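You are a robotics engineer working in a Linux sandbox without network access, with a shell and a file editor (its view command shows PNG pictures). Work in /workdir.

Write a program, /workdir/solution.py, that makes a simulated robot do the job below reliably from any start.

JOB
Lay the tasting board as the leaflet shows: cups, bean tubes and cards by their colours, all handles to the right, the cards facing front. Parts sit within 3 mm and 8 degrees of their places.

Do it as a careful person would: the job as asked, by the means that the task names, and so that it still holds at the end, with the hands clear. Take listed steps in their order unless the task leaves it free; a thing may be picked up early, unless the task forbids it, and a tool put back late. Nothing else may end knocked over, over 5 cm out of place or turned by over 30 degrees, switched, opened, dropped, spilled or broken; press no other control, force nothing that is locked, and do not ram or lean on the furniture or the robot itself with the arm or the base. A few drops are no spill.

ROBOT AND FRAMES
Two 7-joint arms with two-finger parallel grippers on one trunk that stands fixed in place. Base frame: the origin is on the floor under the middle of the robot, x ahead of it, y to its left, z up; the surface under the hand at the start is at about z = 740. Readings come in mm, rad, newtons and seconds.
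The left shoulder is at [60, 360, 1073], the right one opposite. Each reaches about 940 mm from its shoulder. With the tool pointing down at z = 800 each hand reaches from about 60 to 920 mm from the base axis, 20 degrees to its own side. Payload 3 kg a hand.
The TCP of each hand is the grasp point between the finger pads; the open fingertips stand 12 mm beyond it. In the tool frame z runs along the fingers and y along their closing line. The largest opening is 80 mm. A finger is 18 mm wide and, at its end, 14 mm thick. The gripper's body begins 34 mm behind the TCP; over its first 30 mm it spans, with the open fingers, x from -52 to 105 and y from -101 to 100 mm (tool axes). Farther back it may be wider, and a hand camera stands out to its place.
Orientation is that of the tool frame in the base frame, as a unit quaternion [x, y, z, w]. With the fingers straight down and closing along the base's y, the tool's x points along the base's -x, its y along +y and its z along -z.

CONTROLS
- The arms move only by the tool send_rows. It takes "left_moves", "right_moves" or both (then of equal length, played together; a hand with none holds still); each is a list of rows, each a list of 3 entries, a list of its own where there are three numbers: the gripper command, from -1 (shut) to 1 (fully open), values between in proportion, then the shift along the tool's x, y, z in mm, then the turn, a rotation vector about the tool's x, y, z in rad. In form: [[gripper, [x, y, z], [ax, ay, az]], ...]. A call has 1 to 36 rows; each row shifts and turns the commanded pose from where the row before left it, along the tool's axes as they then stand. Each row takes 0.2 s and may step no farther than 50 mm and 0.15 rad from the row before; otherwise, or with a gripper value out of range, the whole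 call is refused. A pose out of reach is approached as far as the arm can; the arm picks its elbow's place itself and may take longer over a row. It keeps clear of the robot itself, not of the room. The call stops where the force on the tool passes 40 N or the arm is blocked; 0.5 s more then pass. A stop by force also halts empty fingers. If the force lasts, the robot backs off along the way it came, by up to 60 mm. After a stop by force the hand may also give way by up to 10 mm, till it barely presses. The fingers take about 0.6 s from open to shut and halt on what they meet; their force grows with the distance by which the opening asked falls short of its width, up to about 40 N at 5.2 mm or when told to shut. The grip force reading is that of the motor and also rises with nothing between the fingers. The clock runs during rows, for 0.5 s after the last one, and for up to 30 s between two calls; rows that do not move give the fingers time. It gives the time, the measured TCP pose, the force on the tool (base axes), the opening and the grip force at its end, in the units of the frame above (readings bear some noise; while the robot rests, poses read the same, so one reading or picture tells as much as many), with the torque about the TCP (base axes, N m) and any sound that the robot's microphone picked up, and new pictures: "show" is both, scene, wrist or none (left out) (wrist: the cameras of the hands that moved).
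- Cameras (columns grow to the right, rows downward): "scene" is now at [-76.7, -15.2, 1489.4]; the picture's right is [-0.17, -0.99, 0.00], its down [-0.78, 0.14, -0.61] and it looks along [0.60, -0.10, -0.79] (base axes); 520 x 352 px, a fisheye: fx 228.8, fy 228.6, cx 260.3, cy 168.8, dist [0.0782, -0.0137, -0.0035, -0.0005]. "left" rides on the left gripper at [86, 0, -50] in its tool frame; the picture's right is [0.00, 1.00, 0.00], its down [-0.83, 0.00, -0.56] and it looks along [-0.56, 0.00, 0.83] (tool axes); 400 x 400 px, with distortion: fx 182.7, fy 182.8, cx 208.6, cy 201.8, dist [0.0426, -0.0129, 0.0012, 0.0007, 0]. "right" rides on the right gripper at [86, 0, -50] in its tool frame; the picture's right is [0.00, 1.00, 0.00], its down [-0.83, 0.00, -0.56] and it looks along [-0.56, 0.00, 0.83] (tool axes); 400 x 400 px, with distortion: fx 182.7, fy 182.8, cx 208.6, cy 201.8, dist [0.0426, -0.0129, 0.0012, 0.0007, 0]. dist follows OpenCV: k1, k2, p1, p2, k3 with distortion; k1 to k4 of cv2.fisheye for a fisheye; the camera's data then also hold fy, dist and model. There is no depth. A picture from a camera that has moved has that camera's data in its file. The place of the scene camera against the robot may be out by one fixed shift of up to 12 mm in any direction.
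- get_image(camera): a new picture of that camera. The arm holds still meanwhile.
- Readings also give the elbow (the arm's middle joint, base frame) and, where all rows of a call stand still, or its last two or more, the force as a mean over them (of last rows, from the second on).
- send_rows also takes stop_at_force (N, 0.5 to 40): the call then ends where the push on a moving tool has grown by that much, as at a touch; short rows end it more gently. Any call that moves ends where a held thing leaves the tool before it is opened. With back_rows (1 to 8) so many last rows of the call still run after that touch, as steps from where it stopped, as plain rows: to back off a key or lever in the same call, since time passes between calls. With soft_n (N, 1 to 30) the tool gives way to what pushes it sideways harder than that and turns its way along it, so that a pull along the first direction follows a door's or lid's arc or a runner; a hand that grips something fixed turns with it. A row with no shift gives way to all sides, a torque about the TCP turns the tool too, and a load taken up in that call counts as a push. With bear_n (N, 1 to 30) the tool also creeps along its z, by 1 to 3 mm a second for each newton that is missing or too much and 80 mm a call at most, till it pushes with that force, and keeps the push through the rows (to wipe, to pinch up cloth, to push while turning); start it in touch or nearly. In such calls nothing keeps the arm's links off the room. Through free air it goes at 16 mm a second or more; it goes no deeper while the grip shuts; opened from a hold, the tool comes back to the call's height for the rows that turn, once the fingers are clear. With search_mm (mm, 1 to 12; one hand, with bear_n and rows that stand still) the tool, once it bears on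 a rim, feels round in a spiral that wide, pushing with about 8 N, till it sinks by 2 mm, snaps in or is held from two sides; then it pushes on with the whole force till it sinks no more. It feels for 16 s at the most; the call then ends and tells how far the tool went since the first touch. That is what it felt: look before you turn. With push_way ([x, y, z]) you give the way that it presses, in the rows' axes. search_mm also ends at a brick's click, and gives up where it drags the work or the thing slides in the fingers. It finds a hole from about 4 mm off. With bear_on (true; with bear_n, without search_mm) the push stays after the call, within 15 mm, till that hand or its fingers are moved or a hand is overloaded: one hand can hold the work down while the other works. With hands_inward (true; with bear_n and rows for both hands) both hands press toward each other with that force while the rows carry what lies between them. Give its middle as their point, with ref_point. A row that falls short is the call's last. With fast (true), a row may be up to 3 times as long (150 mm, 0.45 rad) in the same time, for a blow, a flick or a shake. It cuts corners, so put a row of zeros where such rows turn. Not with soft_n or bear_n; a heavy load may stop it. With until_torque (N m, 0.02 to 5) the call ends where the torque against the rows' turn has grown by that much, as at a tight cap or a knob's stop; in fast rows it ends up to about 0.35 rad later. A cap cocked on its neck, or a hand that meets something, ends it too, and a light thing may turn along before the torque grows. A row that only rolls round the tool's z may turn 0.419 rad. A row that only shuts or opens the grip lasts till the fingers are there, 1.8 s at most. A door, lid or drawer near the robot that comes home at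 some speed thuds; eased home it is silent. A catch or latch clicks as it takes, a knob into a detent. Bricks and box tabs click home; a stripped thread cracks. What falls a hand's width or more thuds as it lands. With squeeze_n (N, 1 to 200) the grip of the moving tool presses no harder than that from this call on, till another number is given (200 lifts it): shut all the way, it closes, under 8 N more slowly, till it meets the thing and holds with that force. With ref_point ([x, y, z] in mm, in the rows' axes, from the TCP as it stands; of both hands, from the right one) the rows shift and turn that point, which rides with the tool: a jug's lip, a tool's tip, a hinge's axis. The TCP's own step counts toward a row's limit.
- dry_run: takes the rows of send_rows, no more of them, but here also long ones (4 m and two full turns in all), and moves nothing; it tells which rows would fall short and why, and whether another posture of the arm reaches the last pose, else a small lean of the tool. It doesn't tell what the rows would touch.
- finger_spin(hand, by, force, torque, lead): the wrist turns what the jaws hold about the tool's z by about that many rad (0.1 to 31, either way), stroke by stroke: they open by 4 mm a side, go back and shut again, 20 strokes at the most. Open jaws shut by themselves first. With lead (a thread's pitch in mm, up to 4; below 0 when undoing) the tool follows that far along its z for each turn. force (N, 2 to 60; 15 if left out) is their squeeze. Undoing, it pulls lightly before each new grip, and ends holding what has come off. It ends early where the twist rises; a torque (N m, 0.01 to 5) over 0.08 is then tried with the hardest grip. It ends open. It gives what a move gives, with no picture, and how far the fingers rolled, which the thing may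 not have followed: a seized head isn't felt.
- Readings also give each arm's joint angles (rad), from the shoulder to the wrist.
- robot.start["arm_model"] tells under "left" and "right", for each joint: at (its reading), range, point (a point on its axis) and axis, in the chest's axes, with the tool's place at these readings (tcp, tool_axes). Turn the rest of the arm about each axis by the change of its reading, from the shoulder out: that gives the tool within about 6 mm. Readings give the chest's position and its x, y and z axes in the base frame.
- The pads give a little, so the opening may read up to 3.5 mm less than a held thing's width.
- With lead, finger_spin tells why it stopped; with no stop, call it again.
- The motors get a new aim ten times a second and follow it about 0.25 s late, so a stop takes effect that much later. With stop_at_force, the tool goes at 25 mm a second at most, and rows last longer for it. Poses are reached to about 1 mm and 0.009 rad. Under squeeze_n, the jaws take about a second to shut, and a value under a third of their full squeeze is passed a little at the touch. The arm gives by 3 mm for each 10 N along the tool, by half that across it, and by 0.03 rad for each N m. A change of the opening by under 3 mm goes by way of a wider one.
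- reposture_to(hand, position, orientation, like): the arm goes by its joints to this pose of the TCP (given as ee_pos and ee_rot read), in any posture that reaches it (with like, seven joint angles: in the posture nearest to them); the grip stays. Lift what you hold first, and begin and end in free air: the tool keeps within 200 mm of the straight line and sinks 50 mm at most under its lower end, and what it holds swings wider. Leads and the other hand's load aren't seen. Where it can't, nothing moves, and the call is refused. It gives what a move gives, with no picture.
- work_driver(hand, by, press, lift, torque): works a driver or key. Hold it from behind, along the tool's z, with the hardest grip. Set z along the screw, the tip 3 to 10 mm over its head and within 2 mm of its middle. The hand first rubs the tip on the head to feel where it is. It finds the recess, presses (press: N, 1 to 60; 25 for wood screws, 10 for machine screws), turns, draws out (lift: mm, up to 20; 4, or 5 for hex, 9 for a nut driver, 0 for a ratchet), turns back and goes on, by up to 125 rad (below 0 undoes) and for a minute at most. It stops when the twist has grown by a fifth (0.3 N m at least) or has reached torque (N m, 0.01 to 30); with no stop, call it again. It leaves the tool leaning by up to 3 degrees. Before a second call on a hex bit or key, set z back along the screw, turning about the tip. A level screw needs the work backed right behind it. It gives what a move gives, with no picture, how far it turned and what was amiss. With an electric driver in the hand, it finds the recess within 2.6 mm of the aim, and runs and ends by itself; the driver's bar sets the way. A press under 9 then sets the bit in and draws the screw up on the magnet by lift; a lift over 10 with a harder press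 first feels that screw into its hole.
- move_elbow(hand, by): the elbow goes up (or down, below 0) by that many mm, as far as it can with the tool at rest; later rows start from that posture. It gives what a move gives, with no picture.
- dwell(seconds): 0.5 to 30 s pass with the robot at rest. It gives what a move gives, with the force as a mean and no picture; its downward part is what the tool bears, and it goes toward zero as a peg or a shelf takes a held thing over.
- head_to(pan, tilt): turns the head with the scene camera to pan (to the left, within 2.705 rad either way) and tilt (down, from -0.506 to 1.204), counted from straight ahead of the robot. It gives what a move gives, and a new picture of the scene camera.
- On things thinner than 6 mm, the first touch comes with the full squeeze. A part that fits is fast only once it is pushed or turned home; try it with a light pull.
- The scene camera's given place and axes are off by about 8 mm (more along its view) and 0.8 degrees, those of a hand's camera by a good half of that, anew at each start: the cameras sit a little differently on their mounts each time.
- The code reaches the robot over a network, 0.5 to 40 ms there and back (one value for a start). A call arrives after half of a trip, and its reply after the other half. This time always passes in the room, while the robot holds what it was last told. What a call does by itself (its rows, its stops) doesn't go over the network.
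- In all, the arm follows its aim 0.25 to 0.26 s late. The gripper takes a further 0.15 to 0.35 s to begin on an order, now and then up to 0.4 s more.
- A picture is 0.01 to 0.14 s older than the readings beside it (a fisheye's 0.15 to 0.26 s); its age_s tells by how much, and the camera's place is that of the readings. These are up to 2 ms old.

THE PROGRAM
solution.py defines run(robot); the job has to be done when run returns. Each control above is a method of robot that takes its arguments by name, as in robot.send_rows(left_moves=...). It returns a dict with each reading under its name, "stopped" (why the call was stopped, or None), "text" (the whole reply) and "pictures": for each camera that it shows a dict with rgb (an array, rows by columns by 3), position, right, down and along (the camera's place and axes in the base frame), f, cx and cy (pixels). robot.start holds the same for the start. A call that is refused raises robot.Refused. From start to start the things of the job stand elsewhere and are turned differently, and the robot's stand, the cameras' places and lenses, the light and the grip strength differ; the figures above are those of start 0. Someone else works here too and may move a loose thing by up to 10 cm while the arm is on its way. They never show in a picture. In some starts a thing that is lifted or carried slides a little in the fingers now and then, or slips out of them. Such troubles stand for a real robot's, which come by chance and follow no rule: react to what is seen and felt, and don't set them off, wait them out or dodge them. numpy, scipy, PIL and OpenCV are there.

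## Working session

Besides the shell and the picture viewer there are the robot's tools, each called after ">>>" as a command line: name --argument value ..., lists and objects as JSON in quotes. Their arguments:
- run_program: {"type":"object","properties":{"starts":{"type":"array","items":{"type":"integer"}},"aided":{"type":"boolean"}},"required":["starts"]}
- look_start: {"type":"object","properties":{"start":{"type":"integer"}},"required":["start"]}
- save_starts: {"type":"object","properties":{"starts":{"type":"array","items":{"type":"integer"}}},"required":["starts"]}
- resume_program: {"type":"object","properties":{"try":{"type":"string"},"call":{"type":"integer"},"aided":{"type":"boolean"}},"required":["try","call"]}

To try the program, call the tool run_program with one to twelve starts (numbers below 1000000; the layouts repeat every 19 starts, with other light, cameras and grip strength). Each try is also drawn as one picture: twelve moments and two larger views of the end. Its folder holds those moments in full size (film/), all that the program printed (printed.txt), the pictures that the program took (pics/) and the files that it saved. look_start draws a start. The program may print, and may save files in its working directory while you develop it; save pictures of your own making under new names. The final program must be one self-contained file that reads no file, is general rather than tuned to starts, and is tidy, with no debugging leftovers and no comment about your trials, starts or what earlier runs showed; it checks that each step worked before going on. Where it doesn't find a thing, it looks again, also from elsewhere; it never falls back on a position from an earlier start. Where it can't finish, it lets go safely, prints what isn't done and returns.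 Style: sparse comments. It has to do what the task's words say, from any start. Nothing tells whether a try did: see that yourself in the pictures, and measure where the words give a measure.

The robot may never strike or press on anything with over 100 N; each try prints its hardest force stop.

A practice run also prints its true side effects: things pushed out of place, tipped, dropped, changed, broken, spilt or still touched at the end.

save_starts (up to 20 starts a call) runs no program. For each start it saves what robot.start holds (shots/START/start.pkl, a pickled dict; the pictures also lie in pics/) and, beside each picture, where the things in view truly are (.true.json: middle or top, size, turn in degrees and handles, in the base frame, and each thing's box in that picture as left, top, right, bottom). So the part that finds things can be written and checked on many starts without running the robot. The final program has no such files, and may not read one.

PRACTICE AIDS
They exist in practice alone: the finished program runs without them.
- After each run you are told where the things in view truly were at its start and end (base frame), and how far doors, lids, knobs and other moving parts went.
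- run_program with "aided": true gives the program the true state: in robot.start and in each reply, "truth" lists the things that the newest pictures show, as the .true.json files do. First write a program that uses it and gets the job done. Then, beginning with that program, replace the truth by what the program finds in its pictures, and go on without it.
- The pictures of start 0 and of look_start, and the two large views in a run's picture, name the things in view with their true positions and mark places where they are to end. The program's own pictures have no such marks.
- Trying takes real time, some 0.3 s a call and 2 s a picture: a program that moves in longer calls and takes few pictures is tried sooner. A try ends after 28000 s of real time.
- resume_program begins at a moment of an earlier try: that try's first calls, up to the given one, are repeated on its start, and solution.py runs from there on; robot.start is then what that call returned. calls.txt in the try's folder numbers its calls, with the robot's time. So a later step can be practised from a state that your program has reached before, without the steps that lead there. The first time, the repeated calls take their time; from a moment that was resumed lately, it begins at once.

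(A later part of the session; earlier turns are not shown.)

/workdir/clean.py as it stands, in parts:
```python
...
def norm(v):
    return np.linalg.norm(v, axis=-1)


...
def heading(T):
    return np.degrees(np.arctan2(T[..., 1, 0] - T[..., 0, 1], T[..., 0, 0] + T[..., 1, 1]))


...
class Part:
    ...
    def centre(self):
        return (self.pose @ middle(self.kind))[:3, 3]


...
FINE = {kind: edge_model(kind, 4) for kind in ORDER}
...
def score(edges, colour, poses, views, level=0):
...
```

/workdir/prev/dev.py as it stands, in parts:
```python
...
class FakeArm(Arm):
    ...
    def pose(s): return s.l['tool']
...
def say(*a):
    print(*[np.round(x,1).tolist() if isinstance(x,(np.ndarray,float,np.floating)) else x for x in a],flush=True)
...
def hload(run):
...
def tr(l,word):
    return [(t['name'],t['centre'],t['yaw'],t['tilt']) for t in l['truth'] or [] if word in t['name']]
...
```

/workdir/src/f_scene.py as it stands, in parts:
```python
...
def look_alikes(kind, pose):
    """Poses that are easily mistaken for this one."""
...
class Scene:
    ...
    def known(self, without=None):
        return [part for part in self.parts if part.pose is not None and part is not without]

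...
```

```bash
cd /workdir && cat src/f_scene.py src/g_plan.py
```

```text
# ---------------------------------------------------------------- what is known of the table

def attitudes(kind, has_fallen):
    if kind == "spoon":
        return turn(z=np.arange(0, 360, 3)) @ shift(32.5)
    step = 12 if has_fallen else {"card": 15, "cup": 60}.get(kind, 360)
    return np.concatenate([turn(z=np.arange(0, 360, step)) @ T for T in (FALLEN[kind] if has_fallen else [np.eye(4)])])


def spin_spread(kind, pose, degrees):
    return 0 if kind in SPINS_FREELY and lean(pose) < 5 else degrees


def look_alikes(kind, pose):
    """Poses that are easily mistaken for this one."""
    if kind == "spoon":
        aside, yaw = grid(spaced(-3, 3, 1), spaced(-15, 15, 1)).T
        return pose @ shift(-32, aside) @ turn(z=yaw) @ shift(32)
    pivot = shift(*(pose @ (shift(z=60) if kind == "tube" else middle(kind)))[:3, 3])
    turns = turn(z=np.array([0, 180]))
    if kind == "tube" and lean(pose) > 30:
        rise, pitch = grid(spaced(-4, 8, 2), spaced(-24, 24, 2)).T
        turns = (turns[:, None] @ shift(z=rise) @ turn(*np.outer(np.cross(pose[:3, 2], (0, 0, 1)), pitch))).reshape(-1, 4, 4)
    return pivot @ turns @ inv(pivot) @ pose


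class Scene:
    def __init__(self):
        self.board = None
        self.parts = [Part(kind, colour) for kind in COLOURED for colour in COLUMNS]
        self.parts += [Part("dish")] + [Part(kind) for kind in ("glass", "spoon") for _ in COLUMNS]
        self.fixtures = np.zeros((0, 3))                    # points on the leaflet and the cloth
        self.missed = []                                    # sightings where the fingers closed on nothing
        self.ends = np.array([-np.inf, np.inf])             # of the table, along y; a wall may stand there
        self.inside = np.zeros(FLOOR_PLAN.shape[:2])        # distance from the table's edge
        self.bare = np.zeros(FLOOR_PLAN.shape[:2], bool)
        self.open = np.zeros(FLOOR_PLAN.shape[:2], bool)    # where a part can be

    @property
    def table(self):
        return TABLE_ABOUT if self.board is None else self.board[2, 3] - BOARD_THICK

    def over_board(self, points, margin=0.0):
        local = (points - self.board[:3, 3]) @ self.board[:3, :3]
        return (np.abs(local[..., :2]) < BOARD_HALF + margin).all(-1)

    def seat(self, kind, column):
        x, y, z = SEATS[kind]
        return self.board @ shift(COLUMNS[column] + x, y, z)

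    def known(self, without=None):
        return [part for part in self.parts if part.pose is not None and part is not without]

    def obstacles(self, without=None):
        return np.concatenate([self.fixtures] + [part.points() for part in self.known(without)])

    def is_phantom(self, kind, pose):
        return sum(other.kind == kind and gap(other.pose, pose) < 12 for other in self.missed) > 2

    def doubt(self, part):
        self.missed.append(Part(part.kind, pose=part.pose))

    def move_board(self, pose):
        for part in self.known():
            if self.over_board(part.centre()):
                part.pose = pose @ inv(self.board) @ part.pose
        self.board = pose

    def map_table(self, views, leaflet):
        plane = FLOOR_PLAN + (0, 0, self.table)
        self.bare = ndimage.binary_opening(overlay(views, View.brightest, plane)[0] > 0.6, disc(2))
        top = np.zeros(self.bare.shape, np.uint8)
        wide = ndimage.binary_opening(self.bare, disc(7)) | self.over_board(plane, 60)
        cv2.fillConvexPoly(top, cv2.convexHull(cv2.findNonZero(wide.astype(np.uint8))), 1)
        self.inside = CELL * ndimage.distance_transform_edt(top)
        self.ends = plane[cells(self.board[:3, 3])[0], top[cells(self.board[:3, 3])[0]] > 0, 1][[0, -1]]

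        # The cloth is the room that looks green from every side, above a wide green patch.
        def green(view):
            return cv2.dilate(view.paint["green"], disc(2))

        cloth = ndimage.binary_opening(overlay(views, green, plane)[0] > 0.7, disc(12))
        room = (plane[::2, ::2][cloth[::2, ::2]][:, None] + np.outer(spaced(8, 112, 13), [0, 0, 1])).reshape(-1, 3)
        self.fixtures = np.r_[room[overlay(views, green, room)[0] > 0.85], apply(leaflet, LEAFLET_SURFACE)]
        x, y, _ = np.moveaxis(apply(inv(leaflet), plane), -1, 0)
        self.open = (self.inside > 10) & ~ndimage.binary_erosion(cloth, disc(4)) & ~((np.abs(x) < 205) & (y > 0))

    def hidden(self, kind, pose):
        """How much of the part's foot may be out of sight in a holder or a seat."""
        if kind == "spoon" or lean(pose) > 30:
            return -9.0
        if self.over_board(pose[:3, 3]):
            return max(self.board[2, 3] - pose[2, 3] - 3, -9.0)
        return 14.0 if kind in ("card", "tube") else -9.0

    def supports(self, kind, pose):
        """The heights of the surfaces on which the part may rest there."""
        if any(norm((pose - self.seat(kind, column))[:2, 3]) < 4 and lean(pose) < 30 for column in COLUMNS):
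            return self.board[2, 3] + np.array([SEATS[kind][2]])
        if self.over_board((pose @ middle(kind))[:3, 3]):
            return self.board[2, 3] + np.array([0, SEATS[kind][2]])
        return self.table + np.array([0, MAT_THICK, REST_THICK][:2 + (kind == "spoon")])

    def measure(self, part, pose, views):
        """The pose near a rough one that several views agree on, and its match."""
        kind, hidden = part.kind, self.hidden(part.kind, pose)
        views = best_views(views, (pose @ middle(kind))[:3, 3], 6)
        if len(views) < 3:
            return pose, 0.0
        spin = spin_spread(kind, levelled(kind, pose), 6)
        pose, match = fit(part, pose, views, (3, 3, 2, 0, 0, spin), hidden=hidden, levels=(2, 1, 1, 1, 0), count=100)
        if match < 0.6 * FAINT_MATCH:
            return pose, match
        variants = look_alikes(kind, pose)
        pose = variants[score(FINE[kind], part.paint, variants, views, 1).argmax()]
        if kind == "cup":
            variants = pose @ turn(z=np.arange(0, 360, 4))
            pose = variants[score(FINE[kind][FINE[kind][:, 12] == HANDLE], part.paint, variants, views, 1).argmax()]

        flat = levelled(kind, pose)
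        rises = self.supports(kind, flat) - lowest(kind, flat)
        play = 3 * (kind == "card" and lean(flat) < 30)
        rests = [fit(part, shift(z=rise) @ flat, views, (1.2 + abs(rise) / 3,) * 2 + (0, play, 0, spin / 2), hidden=hidden,
                     levels=(2, 1, 1, 0, 0, 0), count=100) for rise in rises if abs(rise) < max(10, np.abs(rises).min() + 1)]
        rest, match = max(rests, key=lambda result: result[1])
        spread = (3, 3, 3, 0 if kind == "spoon" else 8, 8, 0 if kind in SPINS_FREELY else 4)
        propped, better = fit(part, pose, views, spread, pose @ middle(kind), hidden, levels=(2, 2, 1, 1, 1, 0, 0, 0))
        if better > match + (0.25 if lean(flat) < 30 else 0.1) and lowest(kind, propped) > self.supports(kind, propped).min() - 2:
            return propped, better
        return rest, match

    def spots(self, part, views, region, turned):
        """Points on the ground where the pictures hint at such a part."""
        region = region & self.open
        for other in self.known():
            if other.kind in PROFILE:
                region = region & (norm(FLOOR_PLAN[..., :2] - other.centre()[:2]) > radius(other.kind, 30) + 4)
        flat, on_board = FLOOR_PLAN + (0, 0, self.table), self.over_board(FLOOR_PLAN)
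        covered = region & ~on_board & ndimage.binary_dilation(~self.bare, disc(3))
        rests = (MAT_THICK, REST_THICK) if part.kind == "spoon" else (MAT_THICK,)
        stands = lean(turned[0]) < 30
        spots = [flat[region & ~on_board], flat[region & on_board & (part.kind != "card" or not stands)] + (0, 0, BOARD_THICK)]
        spots = np.concatenate(spots + [flat[covered] + (0, 0, rest) for rest in rests])
        if part.kind == "spoon":
            hint, count = overlay(views, View.glints, spots + (0, 0, 4))
            return (spots[np.argsort(-hint * (count > 1))[:320], None] + grid([-1, 1], [-1, 1], [0])).reshape(-1, 3)
        if part.colour or (part.kind == "dish" and stands):
            hint, count = overlay(views, lambda view: view.near_paint(part.colour or "brown"),
                                  spots + (turned[0] @ middle(part.kind))[:3, 3] * (0, 0, 1))
        else:
            hint, count = overlay(views, lambda view: np.ones_like(view.free), spots)
        seats = np.array([self.seat(kind, column)[:3, 3] for kind in ORDER[:5] for column in COLUMNS])
        return np.r_[spots[(hint > 0.5) & (count > 2)], seats[region[cells(seats)] & stands]]

    def search(self, part, views, region, wanted):
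        """Poses where such a part seems to be, with their matches, best first."""
        found = []
        for has_fallen in (False, True)[:1 + len(FALLEN[part.kind])]:
            turned = attitudes(part.kind, has_fallen)
            edges = COARSE[part.kind]
            edges = edges[edges[:, 2] > (14 if part.kind in ("card", "tube") and not has_fallen else -9)]
            rough = sweep(edges, part.paint, turned, self.spots(part, views, region, turned), views, 4 + 4 * wanted)
            results, found = found + [self.measure(part, pose, views) for pose in rough], []
            for pose, match in sorted(results, key=lambda result: -result[1]):
                rivals = self.known() + [Part(part.kind, pose=other) for other, _ in found]
                if match > FAINT_MATCH and not self.is_phantom(part.kind, pose) and not any(collide(Part(part.kind, pose=pose), other) for other in rivals):
                    found.append((pose, match))
            if sum(match > CLEAR_MATCH for _, match in found) >= wanted:
                break
        return found


def depth_inside(part, points):
    x, y, z = apply(inv(part.pose), points).T
    if part.kind in PROFILE:
        return np.minimum(radius(part.kind, z) - np.hypot(x, y), np.minimum(z, HEIGHT[part.kind] - z)).max()
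    return 8 - cKDTree(part.points()).query(points)[0].min() if part.kind == "spoon" else 0.0


def collide(a, b):
    """Whether two parts would fill the same room."""
    if norm(a.centre() - b.centre()) > 100:
        return False
    return norm(a.centre() - b.centre()) < 15 or max(depth_inside(a, b.points()), depth_inside(b, a.points())) > 5


# ---------------------------------------------------------------- grasps and routes

SLIDE = 24.0    # how far a load may sink in the fingers without touching anything


@dataclass
class Grasp:
    tool: np.ndarray        # in the part's frame
    contact: np.ndarray     # the point of the part between the pads
    width: float
    cost: float


def grasps(kind):
    found = []

    def add(contact, yaw, pitch, beyond, width, cost):
        """The fingertips reach that far beyond the contact."""
        tool = tool_pose(contact, yaw, pitch) @ shift(z=beyond - 12)
        fingers = clearance(tool, CUP_HANDLE, width + 6)[1] if kind == "cup" else np.inf
        room = min(clearance(tool, SURFACE[kind], width)[0] - 2, fingers)
        if room > 1:
            found.append(Grasp(tool, np.array(contact, float), width, cost + max(5 / room - 1, 0)))

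    if kind == "card":
        for yaw, side in itertools.product((90, 270), (-1, 1)):
            for pitch in (0, 15, 30, 35, 40, 45, 50, 55, 60)[side > 0:]:
                add((0, 0, 56), yaw, side * pitch, 9, 60.0, 0.0)
            for z in (25, 33):
                add((0, 0, z), yaw, side * 90, 1, 60.0, 1.0)
        for yaw, pitch in itertools.product((0, 180), (-30, -15, 0, 15, 30)):
            add((0, 0, 52), yaw, pitch, 9, 2.0, 3.0)
    elif kind == "spoon":
        for yaw, x in itertools.product((0, 180), (-8, 4, 16, 26, 32, 37)):
            add((x, 0, 2.2), yaw, 0, 3.3, 7.0, (x / 50) ** 2 + yaw / 600)
        for yaw in (0, 180):
            add((-32.5, 0, 4.5), yaw, 0, 2.5, 18.0, 2.5)
    else:
        below = {"tube": (22, 13, 40), "glass": (16, 10, 30), "dish": (13, 8), "cup": (11, 6, 22, 32)}[kind]
        for (rank, under), pitch, side, beyond, yaw in itertools.product(
                enumerate(below), (0, 15, 30, 40, 50, 60, 75, 88), (-1, 1), (9, 4), range(0, 360, 15)):
            if pitch or side > 0:
                z = HEIGHT[kind] - under
                add((0, 0, z), yaw, side * pitch, beyond, 2 * radius(kind, z), 0.3 * rank + 0.8 * (beyond < 9))
    return found


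def awkwardness(tools):
    """A cost for fingers that do not point down or do not close on the level."""
    tilt, slope = 180 - lean(tools), np.degrees(np.arcsin(np.abs(tools[..., 2, 1]).clip(0, 1)))
    return np.where((tilt > 63) | (slope > 17), np.inf, (tilt / 45) ** 2 + (slope / 12) ** 2)


def spun(kind, poses):
    return (poses[:, None] @ turn(z=np.arange(0, 360, 15 if kind in SPINS_FREELY else 360))).reshape(-1, 4, 4)


@dataclass
class Plan:
    arm: Arm
    grasp: Grasp
    goal: np.ndarray        # the part's pose when it is let go
    rest: np.ndarray        # and when it has settled
    take_opening: float
    put_opening: float
    cost: float


class Planner:
    def __init__(self, scene, arms):
        self.scene, self.arms = scene, arms
        self.grasps = {kind: grasps(kind) for kind in ORDER}
        self.shunned = {arm: [] for arm in arms}    # tool poses that did not work

    def headroom(self, points):
        scene = self.scene
        ground = np.where(scene.over_board(points, 1.5), BOARD_THICK, MAT_THICK * ~scene.bare[cells(points)])
        return points[:, 2] - scene.table - ground

    def crowding(self, part, pose, grasp, others):
        """A cost for the lack of room round a hand that comes straight down, and the gap for each finger."""
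        tool = pose @ grasp.tool
        body, fingers = np.min([clearance(shift(z=up) @ tool, others, grasp.width) for up in (0, 25)], 0)
        skin = apply(tool, HAND_SKIN)
        body = min(body, self.headroom(skin).min(), ((skin[:, 1:2] - self.scene.ends) * (1, -1)).min() - 25)
        tips = apply(tool, finger_skin(grasp.width + 8))
        low = tips[:, 2] - lowest(part.kind, pose)
        low = np.where(self.scene.over_board(tips, 1.5) | self.scene.over_board(pose[:3, 3], 40), self.headroom(tips), low).min()
        is_flat = part.kind == "spoon" or grasp.contact[2] < 40 and part.kind == "card"
        if body < 2 or fingers < 3.5 or low < (-1.5 if is_flat else 0.8):
            return np.inf, 0
        return max(14 / body - 1, 0) + max(10 / fingers - 1, 0) + (0 if is_flat else max(3 / low - 1, 0)), np.clip(fingers - 2.5, 2.5, 8)

    def effort(self, arm, tools):
        cost = awkwardness(tools) + np.maximum(arm.strain(tools), arm.strain(shift(z=70) @ tools))
        for bad in self.shunned[arm]:
            cost += 6 * ((gap(tools, bad) < 9) & ((tools[..., :3, :3] * bad[:3, :3]).sum((-1, -2)) > 2.85))
        return cost + np.maximum(-arm.side * tools[..., 1, 3], 0) / 300

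    def direct(self, part, goals):
        """The cheapest way for one arm to carry the part to one of the goals, or None."""
        options = [g for g in self.grasps[part.kind] if np.isfinite(awkwardness(part.pose @ g.tool))]
        if not options or not len(goals):
            return None
        tools = np.array([g.tool for g in options])
        take, put = part.pose @ tools, goals[:, None] @ tools
        costs = np.array([self.effort(arm, take) + self.effort(arm, put) + np.abs(arm.twist(take) - arm.twist(put)) / 400
                          + np.abs(heading(take @ DOWN)) / 900 for arm in self.arms])
        costs += np.array([g.cost for g in options]) + gap(goals, part.pose)[:, None] / 300
        others = self.scene.obstacles(without=part)
        rooms, best = {}, None

        def room(pose, grasp):
            key = (pose @ grasp.tool).round(2).tobytes()
            if key not in rooms:
                rooms[key] = self.crowding(part, pose, grasp, others[norm(others - pose[:3, 3]) < 330])
            return rooms[key]

        for a, j, i in zip(*np.unravel_index(np.argsort(costs, None)[:np.isfinite(costs).sum()], costs.shape)):
            grasp, bound = options[i], np.inf if best is None else best.cost
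            if costs[a, j, i] > bound - 0.1:
                break
            first, wide = room(part.pose, grasp)
            if costs[a, j, i] + first < bound:
                second, narrow = room(goals[j], grasp)
                if costs[a, j, i] + first + second < bound:
                    best = Plan(self.arms[a], grasp, goals[j], goals[j], min(grasp.width + 2 * wide, FULL_OPENING),
                                grasp.width + 2 * min(narrow, 4), costs[a, j, i] + first + second)
        return best

    def free_spots(self, part):
        """Points on the bare table, well apart and near the part, where it can be put down."""
        scene = self.scene
        room = CELL * ndimage.distance_transform_edt(scene.bare & ~scene.over_board(FLOOR_PLAN))
        spots = FLOOR_PLAN[(room > 44) & (scene.inside > 52) & scene.open] + (0, 0, scene.table)
        spots = spots[cKDTree(scene.obstacles(without=part)[:, :2]).query(spots[:, :2])[0] > 55]
        chosen = []
        while len(spots) and len(chosen) < 10:
            chosen.append(spots[(norm(spots - part.centre()) + norm(spots - scene.board[:3, 3])).argmin()])
            spots = spots[norm(spots - chosen[-1]) > 70]
        return shift(*np.reshape(chosen, (-1, 3)).T)

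    def halts(self, part, seat):
        """Poses where the part can wait for a better grasp: upright ones first, then lying ones."""
        kind = part.kind
        if kind == "card":
            upright = (seat @ turn(z=180))[None]
            sides = [self.scene.board @ turn(z=90 * k) @ shift(along, BOARD_HALF[1 - k % 2] - 8)
                     for k in range(4) for along in spaced(-1, 1, 0.25 + 0.25 * (k % 2)) * (BOARD_HALF[k % 2] - 40)]
            face_up = part.pose[2, 1] < 0
            lying = np.array(sides) @ (FALLEN[kind][0] if face_up else turn(z=180) @ FALLEN[kind][1])
            others = cKDTree(self.scene.obstacles(without=part))
            lying = lying[[others.query(apply(T, SURFACE[kind]))[0].min() > 8 for T in lying]]
        else:
            spots = self.free_spots(part)
            upright = (spots[:, None] @ turn(z=np.arange(0, 360, 30))).reshape(-1, 4, 4)
            now = shift(*-part.centre()[:2], -part.points()[:, 2].min()) @ part.pose
            lying = (spots[:, None] @ turn(z=np.arange(0, 360, 30)) @ now).reshape(-1, 4, 4)
        return [upright] + [lying] * bool(lean(part.pose) > 45)

    def within_reach(self, poses):
        """For each arm, which of these places a hand that points down can get to."""
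        tools = shift(*poses[:, :3, 3].T) @ shift(z=90) @ DOWN
        return np.array([np.isfinite(arm.strain(tools)) for arm in self.arms])

    def plan(self, part, seat):
        """The next carry that takes the part to its seat or to a halt on the way, or None."""
        goals = spun(part.kind, seat[None])
        if part.kind == "spoon":
            rolls = np.array([0, -6, 6, -12, 12])
            goals = shift(z=2.5 + 0.3 * np.abs(rolls)) @ seat @ turn(x=rolls)
        best = self.direct(part, goals)
        if best is not None:
            best.rest = seat if part.kind == "spoon" else best.goal
            if best.cost < 9:
                return best
        start, finishers = part.pose, self.within_reach(seat[None])
        for halts in self.halts(part, seat):
            left = halts[(self.within_reach(halts) & finishers).any(0) | ~finishers.any()]
            for _ in range(8):
                first = self.direct(part, left)
                if first is None:
                    break
                part.pose = first.goal
                second = self.direct(part, goals)
                part.pose = start
                if second is not None:
                    return first if best is None or first.cost + second.cost < best.cost else best
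                left = left[(gap(left, first.goal) > 50) | ((left[:, :3, :3] * first.goal[:3, :3]).sum((1, 2)) < 2.4)]
            if best is not None:
                break
            goals = np.r_[goals, halts]
        return best

    def route(self, arm, goal):
        """Rows that take the hand over everything to the goal, or to a safe height above it.

        A load is kept low and away from the table's edge, in case it slips.
        """
        scene, loaded = self.scene, arm.load is not None
        low = loaded and len(scene.known()) == len(scene.parts)
        heights = np.full(FLOOR_PLAN.shape[:2], scene.table + (BOARD_THICK if low else 100), np.float32)
        points = scene.obstacles(without=arm.load)
        np.maximum.at(heights, cells(points), points[:, 2])
        heights = cv2.dilate(heights, disc(3 if loaded else 5)) + (SLIDE if loaded else 12)
        body = np.r_[HAND_SKIN, finger_skin(arm.width() if loaded else FULL_OPENING)]
        if loaded:
            body = np.r_[body, apply(arm.held, SURFACE[arm.load.kind])]

        start, end = arm.unwound(arm.aim, goal)
        s = np.linspace(0, 1, int(max(norm((end - start)[:2]) / 10, norm((end - start)[3:]) / 5, 12)))
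        line = start + np.outer(s, end - start)
        body = apply(wound(line), body)
        bends = np.sin(np.pi * np.outer(s, (1, 2, 3)))

        def bent(x):
            aside = bends @ x.reshape(-1, 3, 2)
            lift = (heights[cells(body[..., :2] + aside[:, :, None])] - body[..., 2]).max(-1).clip(0)
            z = line[:, 2] + ndimage.maximum_filter1d(lift, 3, mode="nearest")
            z = np.minimum(np.maximum.accumulate(z, 1), np.maximum.accumulate(z[:, ::-1], 1)[:, ::-1])
            return np.dstack([line[:, :2] + aside, z, np.broadcast_to(line[:, 3:], z.shape + (3,))])

        def value(x, _):
            paths = bent(x)
            toll = 1 + np.minimum(arm.strain(wound(paths)), 30) + (paths[..., 2] - line[:, 2]) / (12 if loaded else 80)
            if loaded:
                toll += np.maximum(1 - scene.inside[cells(paths)] / 110, 0) * 8
            return -(toll[:, 1:] * (norm(np.diff(paths[..., :2], axis=1)) + 2)).sum(1) / 300

        size = min(norm((end - start)[:2]) / 4 + 15, 70)
        path = bent(maximise(value, size * np.repeat((1, 0.6, 0.4), 2), range(5 if loaded else 2), 80))[0]
        step = 20 if loaded else 44
        rise = paced(np.array([start, path[0]]), step) if path[0, 2] > start[2] + 0.5 else []
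        return rise + paced(path, step)
```

```bash
cd /workdir && cat src/h_job.py; cat exp/hooks.py
```

```text
# ---------------------------------------------------------------- the job

# Viewpoints for the left hand, mirrored for the right one: ahead of and beside the board's middle, height, yaw, pitch.
CALIBRATION_VIEWS = ((-20, 0, 260, 0, -25), (-20, 0, 240, 60, -15), (-20, 0, 240, -120, -15), (-20, 0, 220, -30, 12),
                     (-20, 60, 200, 0, -25))
SURVEY_VIEWS = ((-140, 70), (-140, 220), (0, 280), (150, 250), (160, 390), (150, 530), (0, 540), (0, 410), (-140, 370),
                (-140, 510))
BOARD_VIEWS = np.array([[-170, 70, 0], [-170, -80, 0], [-20, -80, 0], [-20, 70, 0], [150, 70, 0], [150, -80, 0]])
SEATED = 2.4, 6.0       # distance and angle within which a part counts as seated
PROBES = [(0, 0), (0, 0), (0, 1), (0, -1), (1.2, 0), (-1.2, 0), (1.2, 1.5), (-1.2, -1.5), (1.2, -1.5), (-1.2, 1.5),
          (0, 2.5), (0, -2.5), (2.8, 0), (-2.8, 0)]


class Job:
    def __init__(self, robot):
        self.arms = [Arm(robot, name) for name in SIDE]
        self.scene = Scene()
        self.planner = Planner(self.scene, self.arms)

    # ------------------------------------------------------------ moving and looking

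    def make_room(self, arm):
        for other in self.arms:
            if other is not arm and gap(other.aim, other.home) > 30:
                self.travel(other, other.home)

    def travel(self, arm, goal):
        if goal is not arm.home:
            self.make_room(arm)
        arm.raise_elbow()
        arm.run(self.planner.route(arm, goal))

    def pictures(self, arm, viewpoints):
        views = []
        for viewpoint in viewpoints:
            viewpoint[1, 3] = np.clip(viewpoint[1, 3], *(self.scene.ends + (170, -170)))
            try:
                self.travel(arm, viewpoint)
            except Trouble as why:
                print(why)
            views.append(arm.look())
        return views

    def look_round(self, centre, height, spread):
        arm = min(self.arms, key=lambda a: norm(a.shoulder[:2] - centre[:2]))
        targets = np.r_[ring(spread, 0, 4), [[0, 0, 0]]] + (centre[0] + 10, centre[1], self.scene.table)
        return self.pictures(arm, [arm.viewpoint(target, height, 0, -24) for target in targets])

    def look_over_table(self, offset=0.0, yaw=0.0):
        x, y = self.scene.board[:2, 3]
        return [view for arm in self.arms for view in self.pictures(arm, [
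            arm.viewpoint((x + ahead + offset, y + (aside + offset) * arm.side, self.scene.table), 245, yaw * arm.side, -22)
            for ahead, aside in SURVEY_VIEWS])]

    def spot_board(self):
        for x, y in ((560, 30), (560, -250), (560, 300), (400, 0), (720, 0)):
            arm = self.arms[y < 0]
            views = self.pictures(arm, [arm.viewpoint((x, y, self.scene.table), 420, 0, -14)])
            board, contrast = guess_board(views, self.scene.table + BOARD_THICK)
            if contrast > 0.095:
                yield board

    def find_board(self):
        """Locates the board and, with it as the gauge, the hands' cameras; returns the pictures of it."""
        for rough in self.spot_board():
            views = [view for arm in self.arms for view in self.pictures(arm, [
                arm.viewpoint(rough[:3, 3] + (ahead, aside * arm.side, 0), height, yaw * arm.side, pitch)
                for ahead, aside, height, yaw, pitch in CALIBRATION_VIEWS])]
            rough = guess_board(views, rough[2, 3])[0]
            for half_turn in (180, 0):
                for arm in self.arms:
                    arm.mount = np.eye(4)
                board, share = fit_board(views, rough @ turn(z=half_turn), self.arms)
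                if share > 0.75:
                    self.scene.board = board
                    for view in views:
                        if view.arm.white is None:
                            view.arm.white = colour_cast([v for v in views if v.arm is view.arm], board)
                        view.mask_fingers()
                    return views
        raise Trouble("the board was not found")

    def inspect(self):
        """Measures the board and what is on it anew."""
        scene = self.scene
        for rough in itertools.chain([scene.board], self.spot_board()):
            targets = apply(rough, BOARD_VIEWS) + (20, 0, 0)
            views = [view for arm in self.arms for view in self.pictures(arm, [
                arm.viewpoint(target, 230, 0, -24) for target in targets if (target[1] > 0) == (arm.side > 0)])]
            guess = guess_board(views, rough[2, 3])[0]
            board, share = max((fit_board(views, T) for T in (rough, guess, guess @ turn(z=180))), key=lambda result: result[1])
            if share > 0.55 or share > 0.35 and gap(board, guess) < 8:
                scene.move_board(board)
                return self.take_stock(views, scene.over_board(FLOOR_PLAN, 60))
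        raise Trouble("the board was lost from sight")

    def survey(self):
        scene = self.scene
        views = self.find_board()
        behind = shift(scene.board[0, 3] + 170, scene.board[1, 3], scene.table + 7) @ turn(z=-90)
        leaflet, value = find_leaflet(views, behind)
        if value < 0.3:
            views += self.look_round(behind[:3, 3], 420, 120)
            leaflet, value = find_leaflet(views, behind)
        if value < 0.3:
            raise Trouble("the leaflet, which stands in the hands' way, was not found")
        scene.fixtures = apply(leaflet, LEAFLET_SURFACE)
        views += self.look_over_table()
        scene.map_table(views, leaflet)
        self.take_stock(views, scene.open)

    def take_stock(self, views, region):
        """Measures the parts that are known in the region, and searches it for those that are missing."""
        scene = self.scene
        for part in scene.known():
            if region[cells(part.centre())] and len(best_views(views, part.centre(), 3)) == 3:
                pose, match = scene.measure(part, part.pose, views)
                stays = deviation(part.kind, pose, part.pose)[0] < 3
                is_there = match > (FAINT_MATCH if stays else CLEAR_MATCH) and not scene.is_phantom(part.kind, pose)
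                part.pose = pose if is_there else None
        missing = [part for part in scene.parts if part.pose is None]
        for _, group in itertools.groupby(missing, str):
            group, doubtful = list(group), []
            for pose, match in scene.search(group[0], views, region, len(group))[:len(group) + 3]:
                if group and match < CLEAR_MATCH:
                    closer = self.look_round((pose @ middle(group[0].kind))[:3, 3], 190, 55)
                    pose, match = scene.measure(group[0], pose, closer)
                if group and match >= CLEAR_MATCH:
                    group.pop().pose = pose
                elif match > FAIR_MATCH:
                    doubtful.append((match, pose))
            for part, (_, pose) in zip(group, sorted(doubtful, key=lambda result: -result[0])):
                part.pose = pose

    def review(self, centre):
        self.take_stock(self.look_round(centre, 250, 85), norm(FLOOR_PLAN[..., :2] - centre[:2]) < 190)

    def sight(self, arm, part, needed, tolerance):
        """Checks in a new picture that the part is where it is thought to be, and trims its pose."""
        spread = (3, 3, 0, 0, 0, spin_spread(part.kind, part.pose, 2))
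        seen, match = fit(part, part.pose, [arm.look()], spread, hidden=self.scene.hidden(part.kind, part.pose), prior=0.02)
        distance, angle = deviation(part.kind, seen, part.pose)
        if match < needed or match > FAIR_MATCH and (distance > tolerance or angle > 2.5 * tolerance):
            raise Trouble(f"the {part} may not be where it should be")
        part.pose = blend(part.pose, seen, np.clip((match - 0.5) / 1.1, 0, 0.8))

    # ------------------------------------------------------------ carrying one part

    def check_grip(self, arm, grasp):
        if not max(grasp.width - 9, 0.4 * grasp.width) < arm.width() < grasp.width + 5:
            arm.load.pose, arm.load = arm.pose() @ arm.held, None
            raise EmptyHand(f"the {arm.name} hand holds nothing")

    def take(self, part, plan, trust):
        """The trust grows each time that several views have confirmed a pose that a single one put in doubt."""
        arm, grasp = plan.arm, plan.grasp
        self.travel(arm, shift(z=70) @ part.pose @ grasp.tool)
        self.sight(arm, part, FAIR_MATCH / trust, 3 * trust)
        tool = part.pose @ grasp.tool
        arm.opening = plan.take_opening
        arm.move(shift(z=max(part.points()[:, 2].max() - tool[2, 3] + 24, 25)) @ tool, step=25)
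        arm.settle(tool)
        if not arm.feel_down(tool[2, 3] - 0.6):
            arm.settle(tool, 1.0)
        if arm.pose()[2, 3] - tool[2, 3] > 3:
            self.planner.shunned[arm].append(tool)
            raise Trouble(f"something is in the way at the {part}")
        self.sight(arm, part, 0.7 * FAINT_MATCH / trust ** 2, 3.5 * trust)
        arm.set_fingers(0)
        held = inv(arm.pose()) @ part.pose
        arm.load, arm.held, arm.gravity = part, shift(y=-apply(held, grasp.contact[None])[0, 1]) @ held, -tool[2, :3]
        try:
            self.check_grip(arm, grasp)
        except EmptyHand:
            self.planner.shunned[arm].append(tool)
            self.scene.doubt(part)
            raise
        arm.move(shift(z=22) @ arm.aim, step=8)

    def follow_seat(self, view, goal):
        """The goal on the board as this picture shows it."""
        board, share = fit_board([view], self.scene.board, reaches=(6, 4, 2))
        seen = board @ inv(self.scene.board) @ goal
        if share < 0.2 or gap(seen, goal) > 3:
            raise SeatMissed(f"the board may not be where the {view.arm.name} hand expects it")
        return blend(goal, seen, 0.7) if share > 0.45 else goal

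    def put(self, plan, goal):
        """Takes the load to the goal and lowers it there, trying again nearby while it catches on a rim."""
        arm, part, scene = plan.arm, plan.arm.load, self.scene
        on_board = scene.over_board(goal[:3, 3])
        depth = max(scene.hidden(part.kind, goal) + 3, 0)
        self.travel(arm, goal @ inv(arm.held))
        for count, probe in enumerate(PROBES):
            self.check_grip(arm, plan.grasp)
            if count % 4 < 2:
                view = arm.look()
                arm.held = fit_load(part, arm.held, view, unit(np.linspace(arm.gravity, -view.tool[2, :3], 3)))
                if on_board and not count:
                    goal = self.follow_seat(view, goal)
            tool = shift(*turn(z=heading(goal))[:2, :2] @ probe) @ goal @ inv(arm.held)
            arm.move(shift(z=max(arm.aim[2, 3] - tool[2, 3], depth + 8)) @ tool, step=8)
            arm.move(shift(z=depth + 3.5) @ tool, step=12)
            arm.settle(tool, 0.4)
            arm.feel_down(tool[2, 3] - 3, force=5, step=2)
            self.check_grip(arm, plan.grasp)
            if arm.pose()[2, 3] - tool[2, 3] < max(depth - 8, 4 if depth > 5 else 9):
                return goal
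            arm.move(shift(z=depth + 12) @ tool, step=8)
        raise SeatMissed(f"the {part} does not go down")

    def let_go(self, arm, opening):
        arm.load = None
        arm.set_fingers(opening)
        arm.move(shift(z=25) @ arm.aim, step=8)
        arm.move(shift(z=45) @ arm.aim, step=25)
        arm.set_fingers(FULL_OPENING)

    def carry(self, part, plan, trust):
        arm, origin = plan.arm, part.pose
        try:
            self.take(part, plan, trust)
            goal = self.put(plan, plan.goal)
        except Trouble:
            self.back_off(plan, origin)
            raise
        part.pose = goal @ inv(plan.goal) @ plan.rest
        self.let_go(arm, plan.put_opening)
        self.sight(arm, part, FAIR_MATCH, SEATED[0])

    def back_off(self, plan, origin):
        """Frees the hand after a failed step; a part that it still holds goes back where it came from."""
        arm, part = plan.arm, plan.arm.load
        try:
            if part is not None:
                self.check_grip(arm, plan.grasp)
                self.planner.shunned[arm].append(plan.goal @ plan.grasp.tool)
                self.put(plan, origin)
        except Trouble as why:
            print(why)
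            if arm.load is not None:
                arm.feel_down(arm.pose()[2, 3] + self.scene.table - lowest(part.kind, arm.pose() @ arm.held) - 5)
        if arm.load is not None:
            part.pose = arm.pose() @ arm.held
        if arm.opening < FULL_OPENING:
            self.let_go(arm, max(arm.opening, plan.put_opening))

    # ------------------------------------------------------------ laying the board

    def is_seated(self, part, column, limits=SEATED):
        return part.pose is not None and all(np.less(deviation(part.kind, part.pose, self.scene.seat(part.kind, column)), limits))

    def choose(self, kind, column):
        """The part for this seat: the one of its colour, else the nearest that has no seat yet."""
        seat = self.scene.seat(kind, column)
        free = [part for part in self.scene.known() if part.kind == kind and part.colour in (None, column)
                and not any(self.is_seated(part, other) for other in COLUMNS if other != column and not part.colour)]
        return min(free, key=lambda part: gap(part.pose, seat), default=None)

    def feasible_plan(self, part, seat):
        for _ in range(8):
            plan = self.planner.plan(part, seat)
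            if plan is None:
                break
            take, put = part.pose @ plan.grasp.tool, plan.goal @ plan.grasp.tool
            way = shift(z=70) @ take, take, shift(z=40) @ take, shift(z=40) @ put, put, shift(z=70) @ put
            self.make_room(plan.arm)
            if plan.arm.can_reach(*way):
                return plan
            self.planner.shunned[plan.arm].append(put if plan.arm.can_reach(*way[:3]) else take)
        return None

    def lay(self, kind, column):
        searches, trust = 0, 1.0
        for _ in range(10):
            part = self.choose(kind, column)
            if part is None:
                searches += 1
                if searches > 2:
                    return
                self.take_stock(self.look_over_table(*((50, 25), (-35, -25))[searches - 1]), self.scene.open)
                continue
            if self.is_seated(part, column):
                return
            plan = self.feasible_plan(part, self.scene.seat(kind, column))
            if plan is None:
                return print(f"no way was found to move the {part}")
            before = part.pose
            try:
                self.carry(part, plan, trust)
            except Trouble as why:
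                print(why)
                self.review(part.centre())
                if isinstance(why, SeatMissed):
                    self.inspect()
            trust = 1.6 * trust if part.pose is not None and gap(part.pose, before) < 2.5 else 1.0

    def unfinished(self, limits=SEATED):
        seats = [(kind, column) for kind in ORDER for column in (["blue"] if kind == "dish" else COLUMNS)]
        return [(kind, column) for kind, column in seats
                if not any(part.kind == kind and part.colour in (None, column) and self.is_seated(part, column, limits)
                           for part in self.scene.known())]

    def work(self):
        for arm in self.arms:
            self.travel(arm, arm.home)
        self.survey()
        for _ in range(3):
            for kind, column in self.unfinished():
                self.lay(kind, column)
            self.inspect()
            if not self.unfinished():
                break

    def finish(self):
        for arm in self.arms:
            try:
                self.travel(arm, arm.home)
            except Trouble as why:
                print(why)
        left = [kind if kind == "dish" else f"{kind} of the {column} column" for kind, column in self.unfinished((3, 8))]
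        print("Not done: " + ", ".join(left) if left else "The board is laid.")


def run(robot):
    job = Job(robot)
    try:
        job.work()
    except (Trouble, robot.Refused) as why:
        print("Gave up:", why)
    job.finish()


# ======== development hooks
import pickle, time, sys, traceback
LOG = []; TXT = open('trace.txt', 'w'); T0 = time.time(); JOB = []; COUNT = []; LIMIT = 2400
def note(*a):
    TXT.write(' '.join(str(np.round(x, 1).tolist() if isinstance(x, (np.ndarray, float, np.floating)) else x) for x in a) + '\n'); TXT.flush()
def print(*a):
    note('!!', *a); COUNT.append(1)
    if len(COUNT) > 20 or time.time() - T0 > LIMIT: raise SystemError('dev guard')
    if len(COUNT) < 4 or str(a[0])[:3] in ('The', 'Not', 'Gav'): sys.stdout.write(' '.join(map(str, a))[:110] + '\n')
def _look(self):
    r = self.robot.get_image(camera=self.name); f = sys._getframe(1); tag = f.f_code.co_name
    if tag in ('sight', 'pictures'):
        f = f.f_back; tag = f.f_code.co_name
    LOG.append(dict(tag=tag, hand=self.name, pic=r['pictures'][self.name], truth=r.get('truth'), tool=self.pose(), width=self.width(), held=self.held, load=self.load and (self.load.kind, self.load.colour),
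                    parts=[(p.kind, p.colour, p.pose) for p in JOB[0].scene.parts], board=JOB[0].scene.board, clock=self.reply['clock']))
    return View(r['pictures'][self.name], self)
Arm.look = _look
def _wrap(owner, name, after=None, before=None):
    old = getattr(owner, name) if owner else globals()[name]
    def new(*a, **k):
        state = before(*a, **k) if before else None
        r = old(*a, **k)
        if after: after(r, state, *a, **k)
        return r
    setattr(owner, name, new) if owner else globals().__setitem__(name, new)
def _fit(r, _, part, pose, views, *a, **k):
    if sys._getframe(2).f_code.co_name == 'sight': note('   sight', len(LOG) - 1, str(part), 'm', int(r[1] * 100), 'd', np.array(deviation(part.kind, r[0], pose)))
    FITS.append(r[1])
FITS = []
_wrap(None, 'fit', _fit)
_wrap(Job, '__init__', lambda r, s, self, robot: JOB.append(self))
_wrap(Job, 'find_board', lambda r, s, self: (LOG.append(dict(tag='board', board=self.scene.board, mounts={a.name: a.mount for a in self.arms}, white={a.name: a.white for a in self.arms})), note('board', self.scene.board[:3, 3], heading(self.scene.board))))
_wrap(Scene, 'map_table', lambda r, s, self, v, l: LOG.append(dict(tag='map', maps=(self.fixtures, self.inside.astype(np.float16), self.bare, self.open), ends=self.ends)))
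_wrap(Scene, 'search', lambda r, t, self, part, *a: note('  search', str(part), [(int(m * 100), *T[:3, 3].round().astype(int).tolist(), int(lean(T))) for T, m in r], int(time.time() - t), 's'), lambda *a: time.time())
_wrap(Scene, 'measure', lambda r, s, self, part, pose, views: sys._getframe(2).f_code.co_name == 'take_stock' and note('  measure', len(LOG) - 1, str(part), int(r[1] * 100), r[0][:3, 3], 'd', np.array(deviation(part.kind, r[0], pose))))
_wrap(Job, 'feasible_plan', lambda p, t, self, part, seat: p and note('== plan', str(part), p.arm.name, 'contact', p.grasp.contact, 'tilt', 180 - lean(part.pose @ p.grasp.tool), 180 - lean(p.goal @ p.grasp.tool), 'cost', p.cost, 'seat' if gap(p.goal, seat) < 8 else 'HALT', 'shun', sum(map(len, self.planner.shunned.values())), 'took', time.time() - t, 'real', int(time.time() - T0)), lambda *a: time.time())
def _load(r, _, part, held, view, downs):
    note('   load', len(LOG) - 1, 'm', [int(m * 100) for m in FITS], 'd', (r - held)[:3, 3], norm(rotvec(inv(held) @ r)), 'w', view.width)
_wrap(None, 'fit_load', _load, lambda *a: FITS.clear())
_wrap(None, 'fit_board', lambda r, s, views, board, *a, **k: note('   board fit', len(views), int(r[1] * 100), (r[0] - board)[:2, 3]))
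_wrap(Arm, 'feel_down', lambda r, s, self, h, **k: note('   down', self.pose()[2, 3] - h, (self.pose() - sys._getframe(2).f_locals.get('tool', self.pose()))[:2, 3], 'stop' if r else ''))
def _elbow(r, clock, self):
    if self.reply['clock'] != clock: note('   elbow', self.name, np.array(self.reply[self.name + '_elbow']), (self.pose() - self.aim)[:3, 3])
_wrap(Arm, 'raise_elbow', _elbow, lambda self: self.reply['clock'])
def _ran(r, s, self, poses):
    if gap(self.pose(), self.aim) > 2.5: note('   off', self.name, (self.pose() - self.aim)[:3, 3], rotvec(self.pose() @ inv(self.aim)))
_wrap(Arm, 'run', _ran)
_run = run
def run(robot):
    LOG.append(dict(tag='start', truth=robot.start.get('truth')))
    try: _run(robot)
    except SystemError: sys.stdout.write('dev guard')
    except Exception: note(traceback.format_exc()); raise
    finally:
        note('real', int(time.time() - T0)); pickle.dump(LOG, open('log.pkl', 'wb'))
```

```bash
cd /workdir && cat dev.py ev.py t_q.py lm.py sub.py; ls runs exp
```

```text
import pickle,time,sys,glob
import numpy as np
from lm import lmont
import clean as S
from clean import *
class FakeArm(Arm):
    def __init__(s,name):
        s.name=name; s.side=1 if name=='left' else -1; s.mount=np.eye(4); s.l=None; s.white=0; s.shoulder=np.array([60,360.*s.side,1073.]); s.home=tool_pose((420,490*s.side,1080)); s.aim=s.home; s.opening=80
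    def pose(s): return s.l['tool']
    def width(s): return s.l['width']
    def can_reach(s,*t): return True
def truth_parts(truth):
    out=[]
    for t in truth or []:
        w=t['name'].split(); kind={'pot':'dish'}.get(w[-1],w[-1])
        if kind not in HEIGHT: continue
        T=shift(*t['centre'])@turn(z=t['yaw'])@shift(-9.5 if kind=='cup' else 0,0,-HEIGHT[kind]/2)
        p=Part(kind,w[0] if w[0] in COLUMNS else None,T); p.tilt=t['tilt']; out.append(p)
    return out
def load(run):
    L=pickle.load(open(f'runs/{run}/log.pkl','rb'))
    arms={n:FakeArm(n) for n in('left','right')}
    b=[l for l in L if l['tag']=='board'][0]
    for n in arms: arms[n].mount=b['mounts'][n]
    for l in L:
        if 'pic' in l:
            a=arms[l['hand']]; a.l=l; l['view']=View(l['pic'],a)
    base=[l for l in L if l['tag'] in('cal','survey')]
    board=b['board']
    if run<'013': board,q=fit_board([l['view'] for l in base],board,list(arms.values()),reaches=(3,2))
    for n,a in arms.items(): a.white=colour_cast([l['view'] for l in L if l['tag']=='cal' and l['hand']==n],board)
    parts=[]
    for l in base:
        for n in truth_parts(l['truth']):
            if not any(o.kind==n.kind and gap(o.pose,n.pose)<5 for o in parts): parts.append(n)
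    return L,arms,board,[l['view'] for l in base],parts
def say(*a):
    print(*[np.round(x,1).tolist() if isinstance(x,(np.ndarray,float,np.floating)) else x for x in a],flush=True)
OLD=['009_start0','011_start1','011_start2','011_start5','011_start13']
NEW=['013_start%d'%k for k in (3,4,6,7,8,9,10,12,15,17)]
def show(v,E,pose,size=400,pad=1.25):
    M=inv(v.camera)@pose; eye=-M[:3,:3].T@M[:3,3]
    l,r=((E[:,k:k+3]*(eye-E[:,:3])).sum(1)>0 for k in(6,9)); e=E[(l^r)|(l&(E[:,12]==1))|(E[:,12]==2)]
    a,b=(v.project(apply(pose,e[:,:3]+s*e[:,3:6])) for s in(-.2,.2)); ok=(np.abs(a-200)<230).all(1); a,b=a[ok],b[ok]
    c=(a.min(0)+a.max(0))/2; k=size/(np.ptp(a,axis=0).max()*pad+6)
    im=cv2.warpAffine(v.rgb,np.array([[k,0,size/2-k*c[0]],[0,k,size/2-k*c[1]]]),(size,size),flags=cv2.INTER_CUBIC); im=np.clip(im*220/np.percentile(im,98),0,255).astype(np.uint8)
    for p,q in zip(a,b): cv2.line(im,*[tuple((((x-c)*k+size/2)*16).astype(int).tolist()) for x in(p,q)],(255,0,255),1,cv2.LINE_AA,4)
    return im
def hload(run):
    L=pickle.load(open(f'runs/{run}/log.pkl','rb'))
    arms={n:FakeArm(n) for n in('left','right')}
    b=[l for l in L if l['tag']=='board'][0]
    for n in arms: arms[n].mount=b['mounts'][n]; arms[n].white=b['white'][n]
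    class Lz(dict):
        def __missing__(l,k):
            a=arms[l['hand']]; a.l=l; l['view']=View(l['pic'],a); return l['view']
    L=[Lz(l) for l in L]
    sc=Scene(); sc.board=b['board']
    for l in L:
        if l['tag']=='map': sc.fixtures,sc.inside,sc.bare,sc.open=l['maps']; sc.inside=sc.inside.astype(float); sc.ends=l.get('ends',sc.ends)
    return L,arms,sc
def tr(l,word):
    return [(t['name'],t['centre'],t['yaw'],t['tilt']) for t in l['truth'] or [] if word in t['name']]
def close(path='close.pkl'):
    C=pickle.load(open(path,'rb'))
    class Lz(dict):
        def __missing__(c,k):
            a=FakeArm(c['hand']); a.mount=c['mount']; a.white=c['white']; a.l=c; return View(c['pic'],a)
    return [Lz(c) for c in C]
# final deviations from the truth in the last pictures
from dev import *
for run in sys.argv[1:]:
    run=run.replace('runs/','').strip('/'); L=pickle.load(open(f'runs/{run}/log.pkl','rb')); P=[l for l in L if 'pic' in l][-6:]; parts=[]
    for l in P[::-1]:
        for n in truth_parts(l['truth']):
            if not any(o.kind==n.kind and gap(o.pose,n.pose)<8 for o in parts): parts.append(n)
    tb=[t for l in P for t in l['truth'] if t['name']=='tasting board'][-1]; sc=Scene(); sc.board=shift(*tb['centre'])@shift(z=12)@turn(z=heading(P[-1]['board'])); w=[]
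    for p in sorted(parts,key=lambda p:ORDER.index(p.kind)):
        d=min((deviation(p.kind,p.pose,sc.seat(p.kind,c)) for c in COLUMNS if p.colour in(None,c)))
        w.append(f"{p.kind[:2]}{d[0]:.1f}"+(f"/{d[1]:.0f}" if d[1]>2 else '')+(f"t{p.tilt}" if p.tilt>1 else ''))
    print(run,len(parts),*w)
from dev import *
L,arms,sc=hload('018_start9')
def scene(l):
    for p,(k,c,T) in zip(sc.parts,l['parts']): p.pose=T
for a,kind,col in((160,'tube','green'),(114,'spoon',None),(120,'spoon',None),(126,'spoon',None)):
    V=[L[i]['view'] for i in range(a,a+5)]; scene(L[a]); t=time.time()
    p=min([p for p in sc.known() if p.kind==kind and p.colour==col],key=lambda p:norm(p.centre()-(610,-400,750))); c=p.centre()
    T,m=sc.measure(p,p.pose,V); p.pose=None; mid=lambda T:(T@middle(kind))[:3,3].round().astype(int).tolist()
    say(a,kind,int(m*100),mid(T),int(lean(T)),int(heading(T)),'search',[(int(m*100),mid(T),int(lean(T))) for T,m in sc.search(p,V,norm(FLOOR_PLAN[...,:2]-c[:2])<190,1)],time.time()-t)
import sys,pickle,numpy as np
from PIL import Image, ImageDraw
def lmont(items,out,cols=4,scale=1.0,rot=True):
    w=int(400*scale)
    W=Image.new('RGB',(cols*w,((len(items)+cols-1)//cols)*w))
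    for k,(name,a) in enumerate(items):
        im=Image.fromarray(np.clip(a,0,255).astype(np.uint8))
        if rot: im=im.rotate(180)
        im=im.resize((w,w),Image.BICUBIC)
        ImageDraw.Draw(im).text((4,4),name,fill=(255,255,0),font_size=14)
        W.paste(im,((k%cols)*w,(k//cols)*w))
    W.save(out)
if __name__=='__main__':
    L=pickle.load(open(f'runs/{sys.argv[1]}/log.pkl','rb'))
    sel=sys.argv[4:]
    items=[(f"{i} {l['tag']} {l.get('kind','')}",l['pic']['rgb']) for i,l in enumerate(L) if 'pic' in l and (str(i) in sel or l['tag'] in sel or l['tag']+':'+str(l.get('kind')) in sel)]
    lmont(items,'v/m.png',int(sys.argv[2]),float(sys.argv[3]))
def sub(path, *pairs):
    s=open(path).read()
    for a,b in zip(pairs[::2],pairs[1::2]):
        assert s.count(a)==1,(path,a,s.count(a))
        s=s.replace(a,b)
    open(path,'w').write(s)
def between(path, a, b, new):
    s=open(path).read(); assert s.count(a)==1,(path,a); i=s.index(a); j=s.index(b,i+1) if b else len(s)
    open(path,'w').write(s[:i]+new+s[j:])
exp:
base.py
collect.py
drift.py
dry.py
hooks.py
proto.py
vis0.py

runs:
002_start1
003_start13
004_start13
005_start0
006_start0
007_start0
008_start0
009_start0
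010_start15
011_start1
011_start13
011_start2
011_start5
012_start0
012_start1
012_start2
013_start10
013_start12
013_start15
013_start17
013_start3
013_start4
013_start6
013_start7
013_start8
013_start9
014_start0
014_start3
015_start0
016_start3
017_start0
017_start15
017_start3
017_start6
018_start12
018_start17
018_start22
018_start9
019_start9
```

```bash
cd /workdir && export OMP_NUM_THREADS=1 && cat > t_q.py <<'E'
from dev import *
L,arms,sc=hload('018_start9')
def scene(l):
    for p,(k,c,T) in zip(sc.parts,l['parts']): p.pose=T
for a,kind,col in((114,'spoon',None),(120,'spoon',None),(126,'spoon',None)):
    V=[L[i]['view'] for i in range(a,a+5)]; scene(L[a]); t=time.time()
    p=min([p for p in sc.known() if p.kind==kind and p.colour==col],key=lambda p:norm(p.centre()-(610,-400,750))); c=p.centre()
    say('start',p.pose[:3,3],heading(p.pose), tr(L[a],'spoon'))
    for dz in (0,):
        var=look_alikes(kind,p.pose)
        for lev in (0,1,2):
            s=score(FINE[kind],'pale',var,V,lev)/0.25; o=np.argsort(-s)[:4]
            say(lev,[(round(float(s[i]),2),var[i][:3,3].round(1).tolist(),round(float(heading(var[i])),1)) for i in o])
E
python t_q.py; ls runs/019_start9
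```

```text
start [612.3, -403.1, 755.6] 0.5 [('tasting spoon', [394.0, 127.0, 764.0], -89.0, 0), ('tasting spoon', [393.0, 21.0, 764.0], -90.0, 0), ('tasting spoon', [613.0, -398.0, 759.0], -3.0, 0)]
0 [(0.24, [611.6, -397.5, 755.6], 12.5), (0.23, [612.3, -401.5, 755.6], 3.5), (0.22, [611.4, -396.9, 755.6], 13.5), (0.22, [611.7, -398.0, 755.6], 11.5)]
1 [(0.19, [612.0, -399.2, 755.6], 7.5), (0.19, [611.6, -396.5, 755.6], 12.5), (0.19, [611.6, -397.5, 755.6], 12.5), (0.19, [611.7, -397.0, 755.6], 11.5)]
2 [(0.21, [612.2, -402.9, 755.6], -4.5), (0.19, [612.1, -403.5, 755.6], -5.5), (0.19, [612.2, -402.4, 755.6], -3.5), (0.18, [612.1, -397.3, 755.6], 5.5)]
start [611.2, -401.7, 755.6] -8.4 [('tasting spoon', [394.0, 127.0, 764.0], -89.0, 0), ('tasting spoon', [393.0, 21.0, 764.0], -90.0, 0), ('tasting spoon', [613.0, -398.0, 759.0], -3.0, 0)]
0 [(0.9, [611.7, -397.4, 755.6], -2.4), (0.79, [611.6, -397.8, 755.6], -1.4), (0.73, [611.2, -401.7, 755.6], -8.4), (0.7, [611.7, -396.8, 755.6], -1.4)]
1 [(0.64, [611.2, -401.7, 755.6], -8.4), (0.64, [611.7, -397.4, 755.6], -2.4), (0.6, [611.3, -401.1, 755.6], -7.4), (0.57, [611.3, -401.3, 755.6], -9.4)]
2 [(0.55, [611.4, -400.7, 755.6], -8.4), (0.53, [611.3, -401.1, 755.6], -7.4), (0.53, [611.4, -400.3, 755.6], -9.4), (0.52, [611.3, -401.3, 755.6], -9.4)]
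start [611.2, -401.7, 755.6] -8.1 [('tasting spoon', [394.0, 127.0, 764.0], -89.0, 0), ('tasting spoon', [393.0, 21.0, 764.0], -90.0, 0), ('tasting spoon', [613.0, -398.0, 759.0], -3.0, 0)]
0 [(0.77, [611.7, -397.4, 755.6], -2.1), (0.77, [611.6, -397.8, 755.6], -1.1), (0.71, [611.7, -397.9, 755.6], -3.1), (0.65, [611.2, -401.7, 755.6], -8.1)]
1 [(0.64, [611.7, -397.4, 755.6], -2.1), (0.59, [611.2, -401.7, 755.6], -8.1), (0.58, [611.6, -397.8, 755.6], -1.1), (0.57, [611.7, -397.9, 755.6], -3.1)]
2 [(0.52, [611.2, -401.7, 755.6], -8.1), (0.52, [611.4, -400.7, 755.6], -8.1), (0.52, [611.3, -401.2, 755.6], -9.1), (0.51, [611.3, -401.1, 755.6], -7.1)]
calls.txt
film
film.png
pics
printed.txt
solution.py
```

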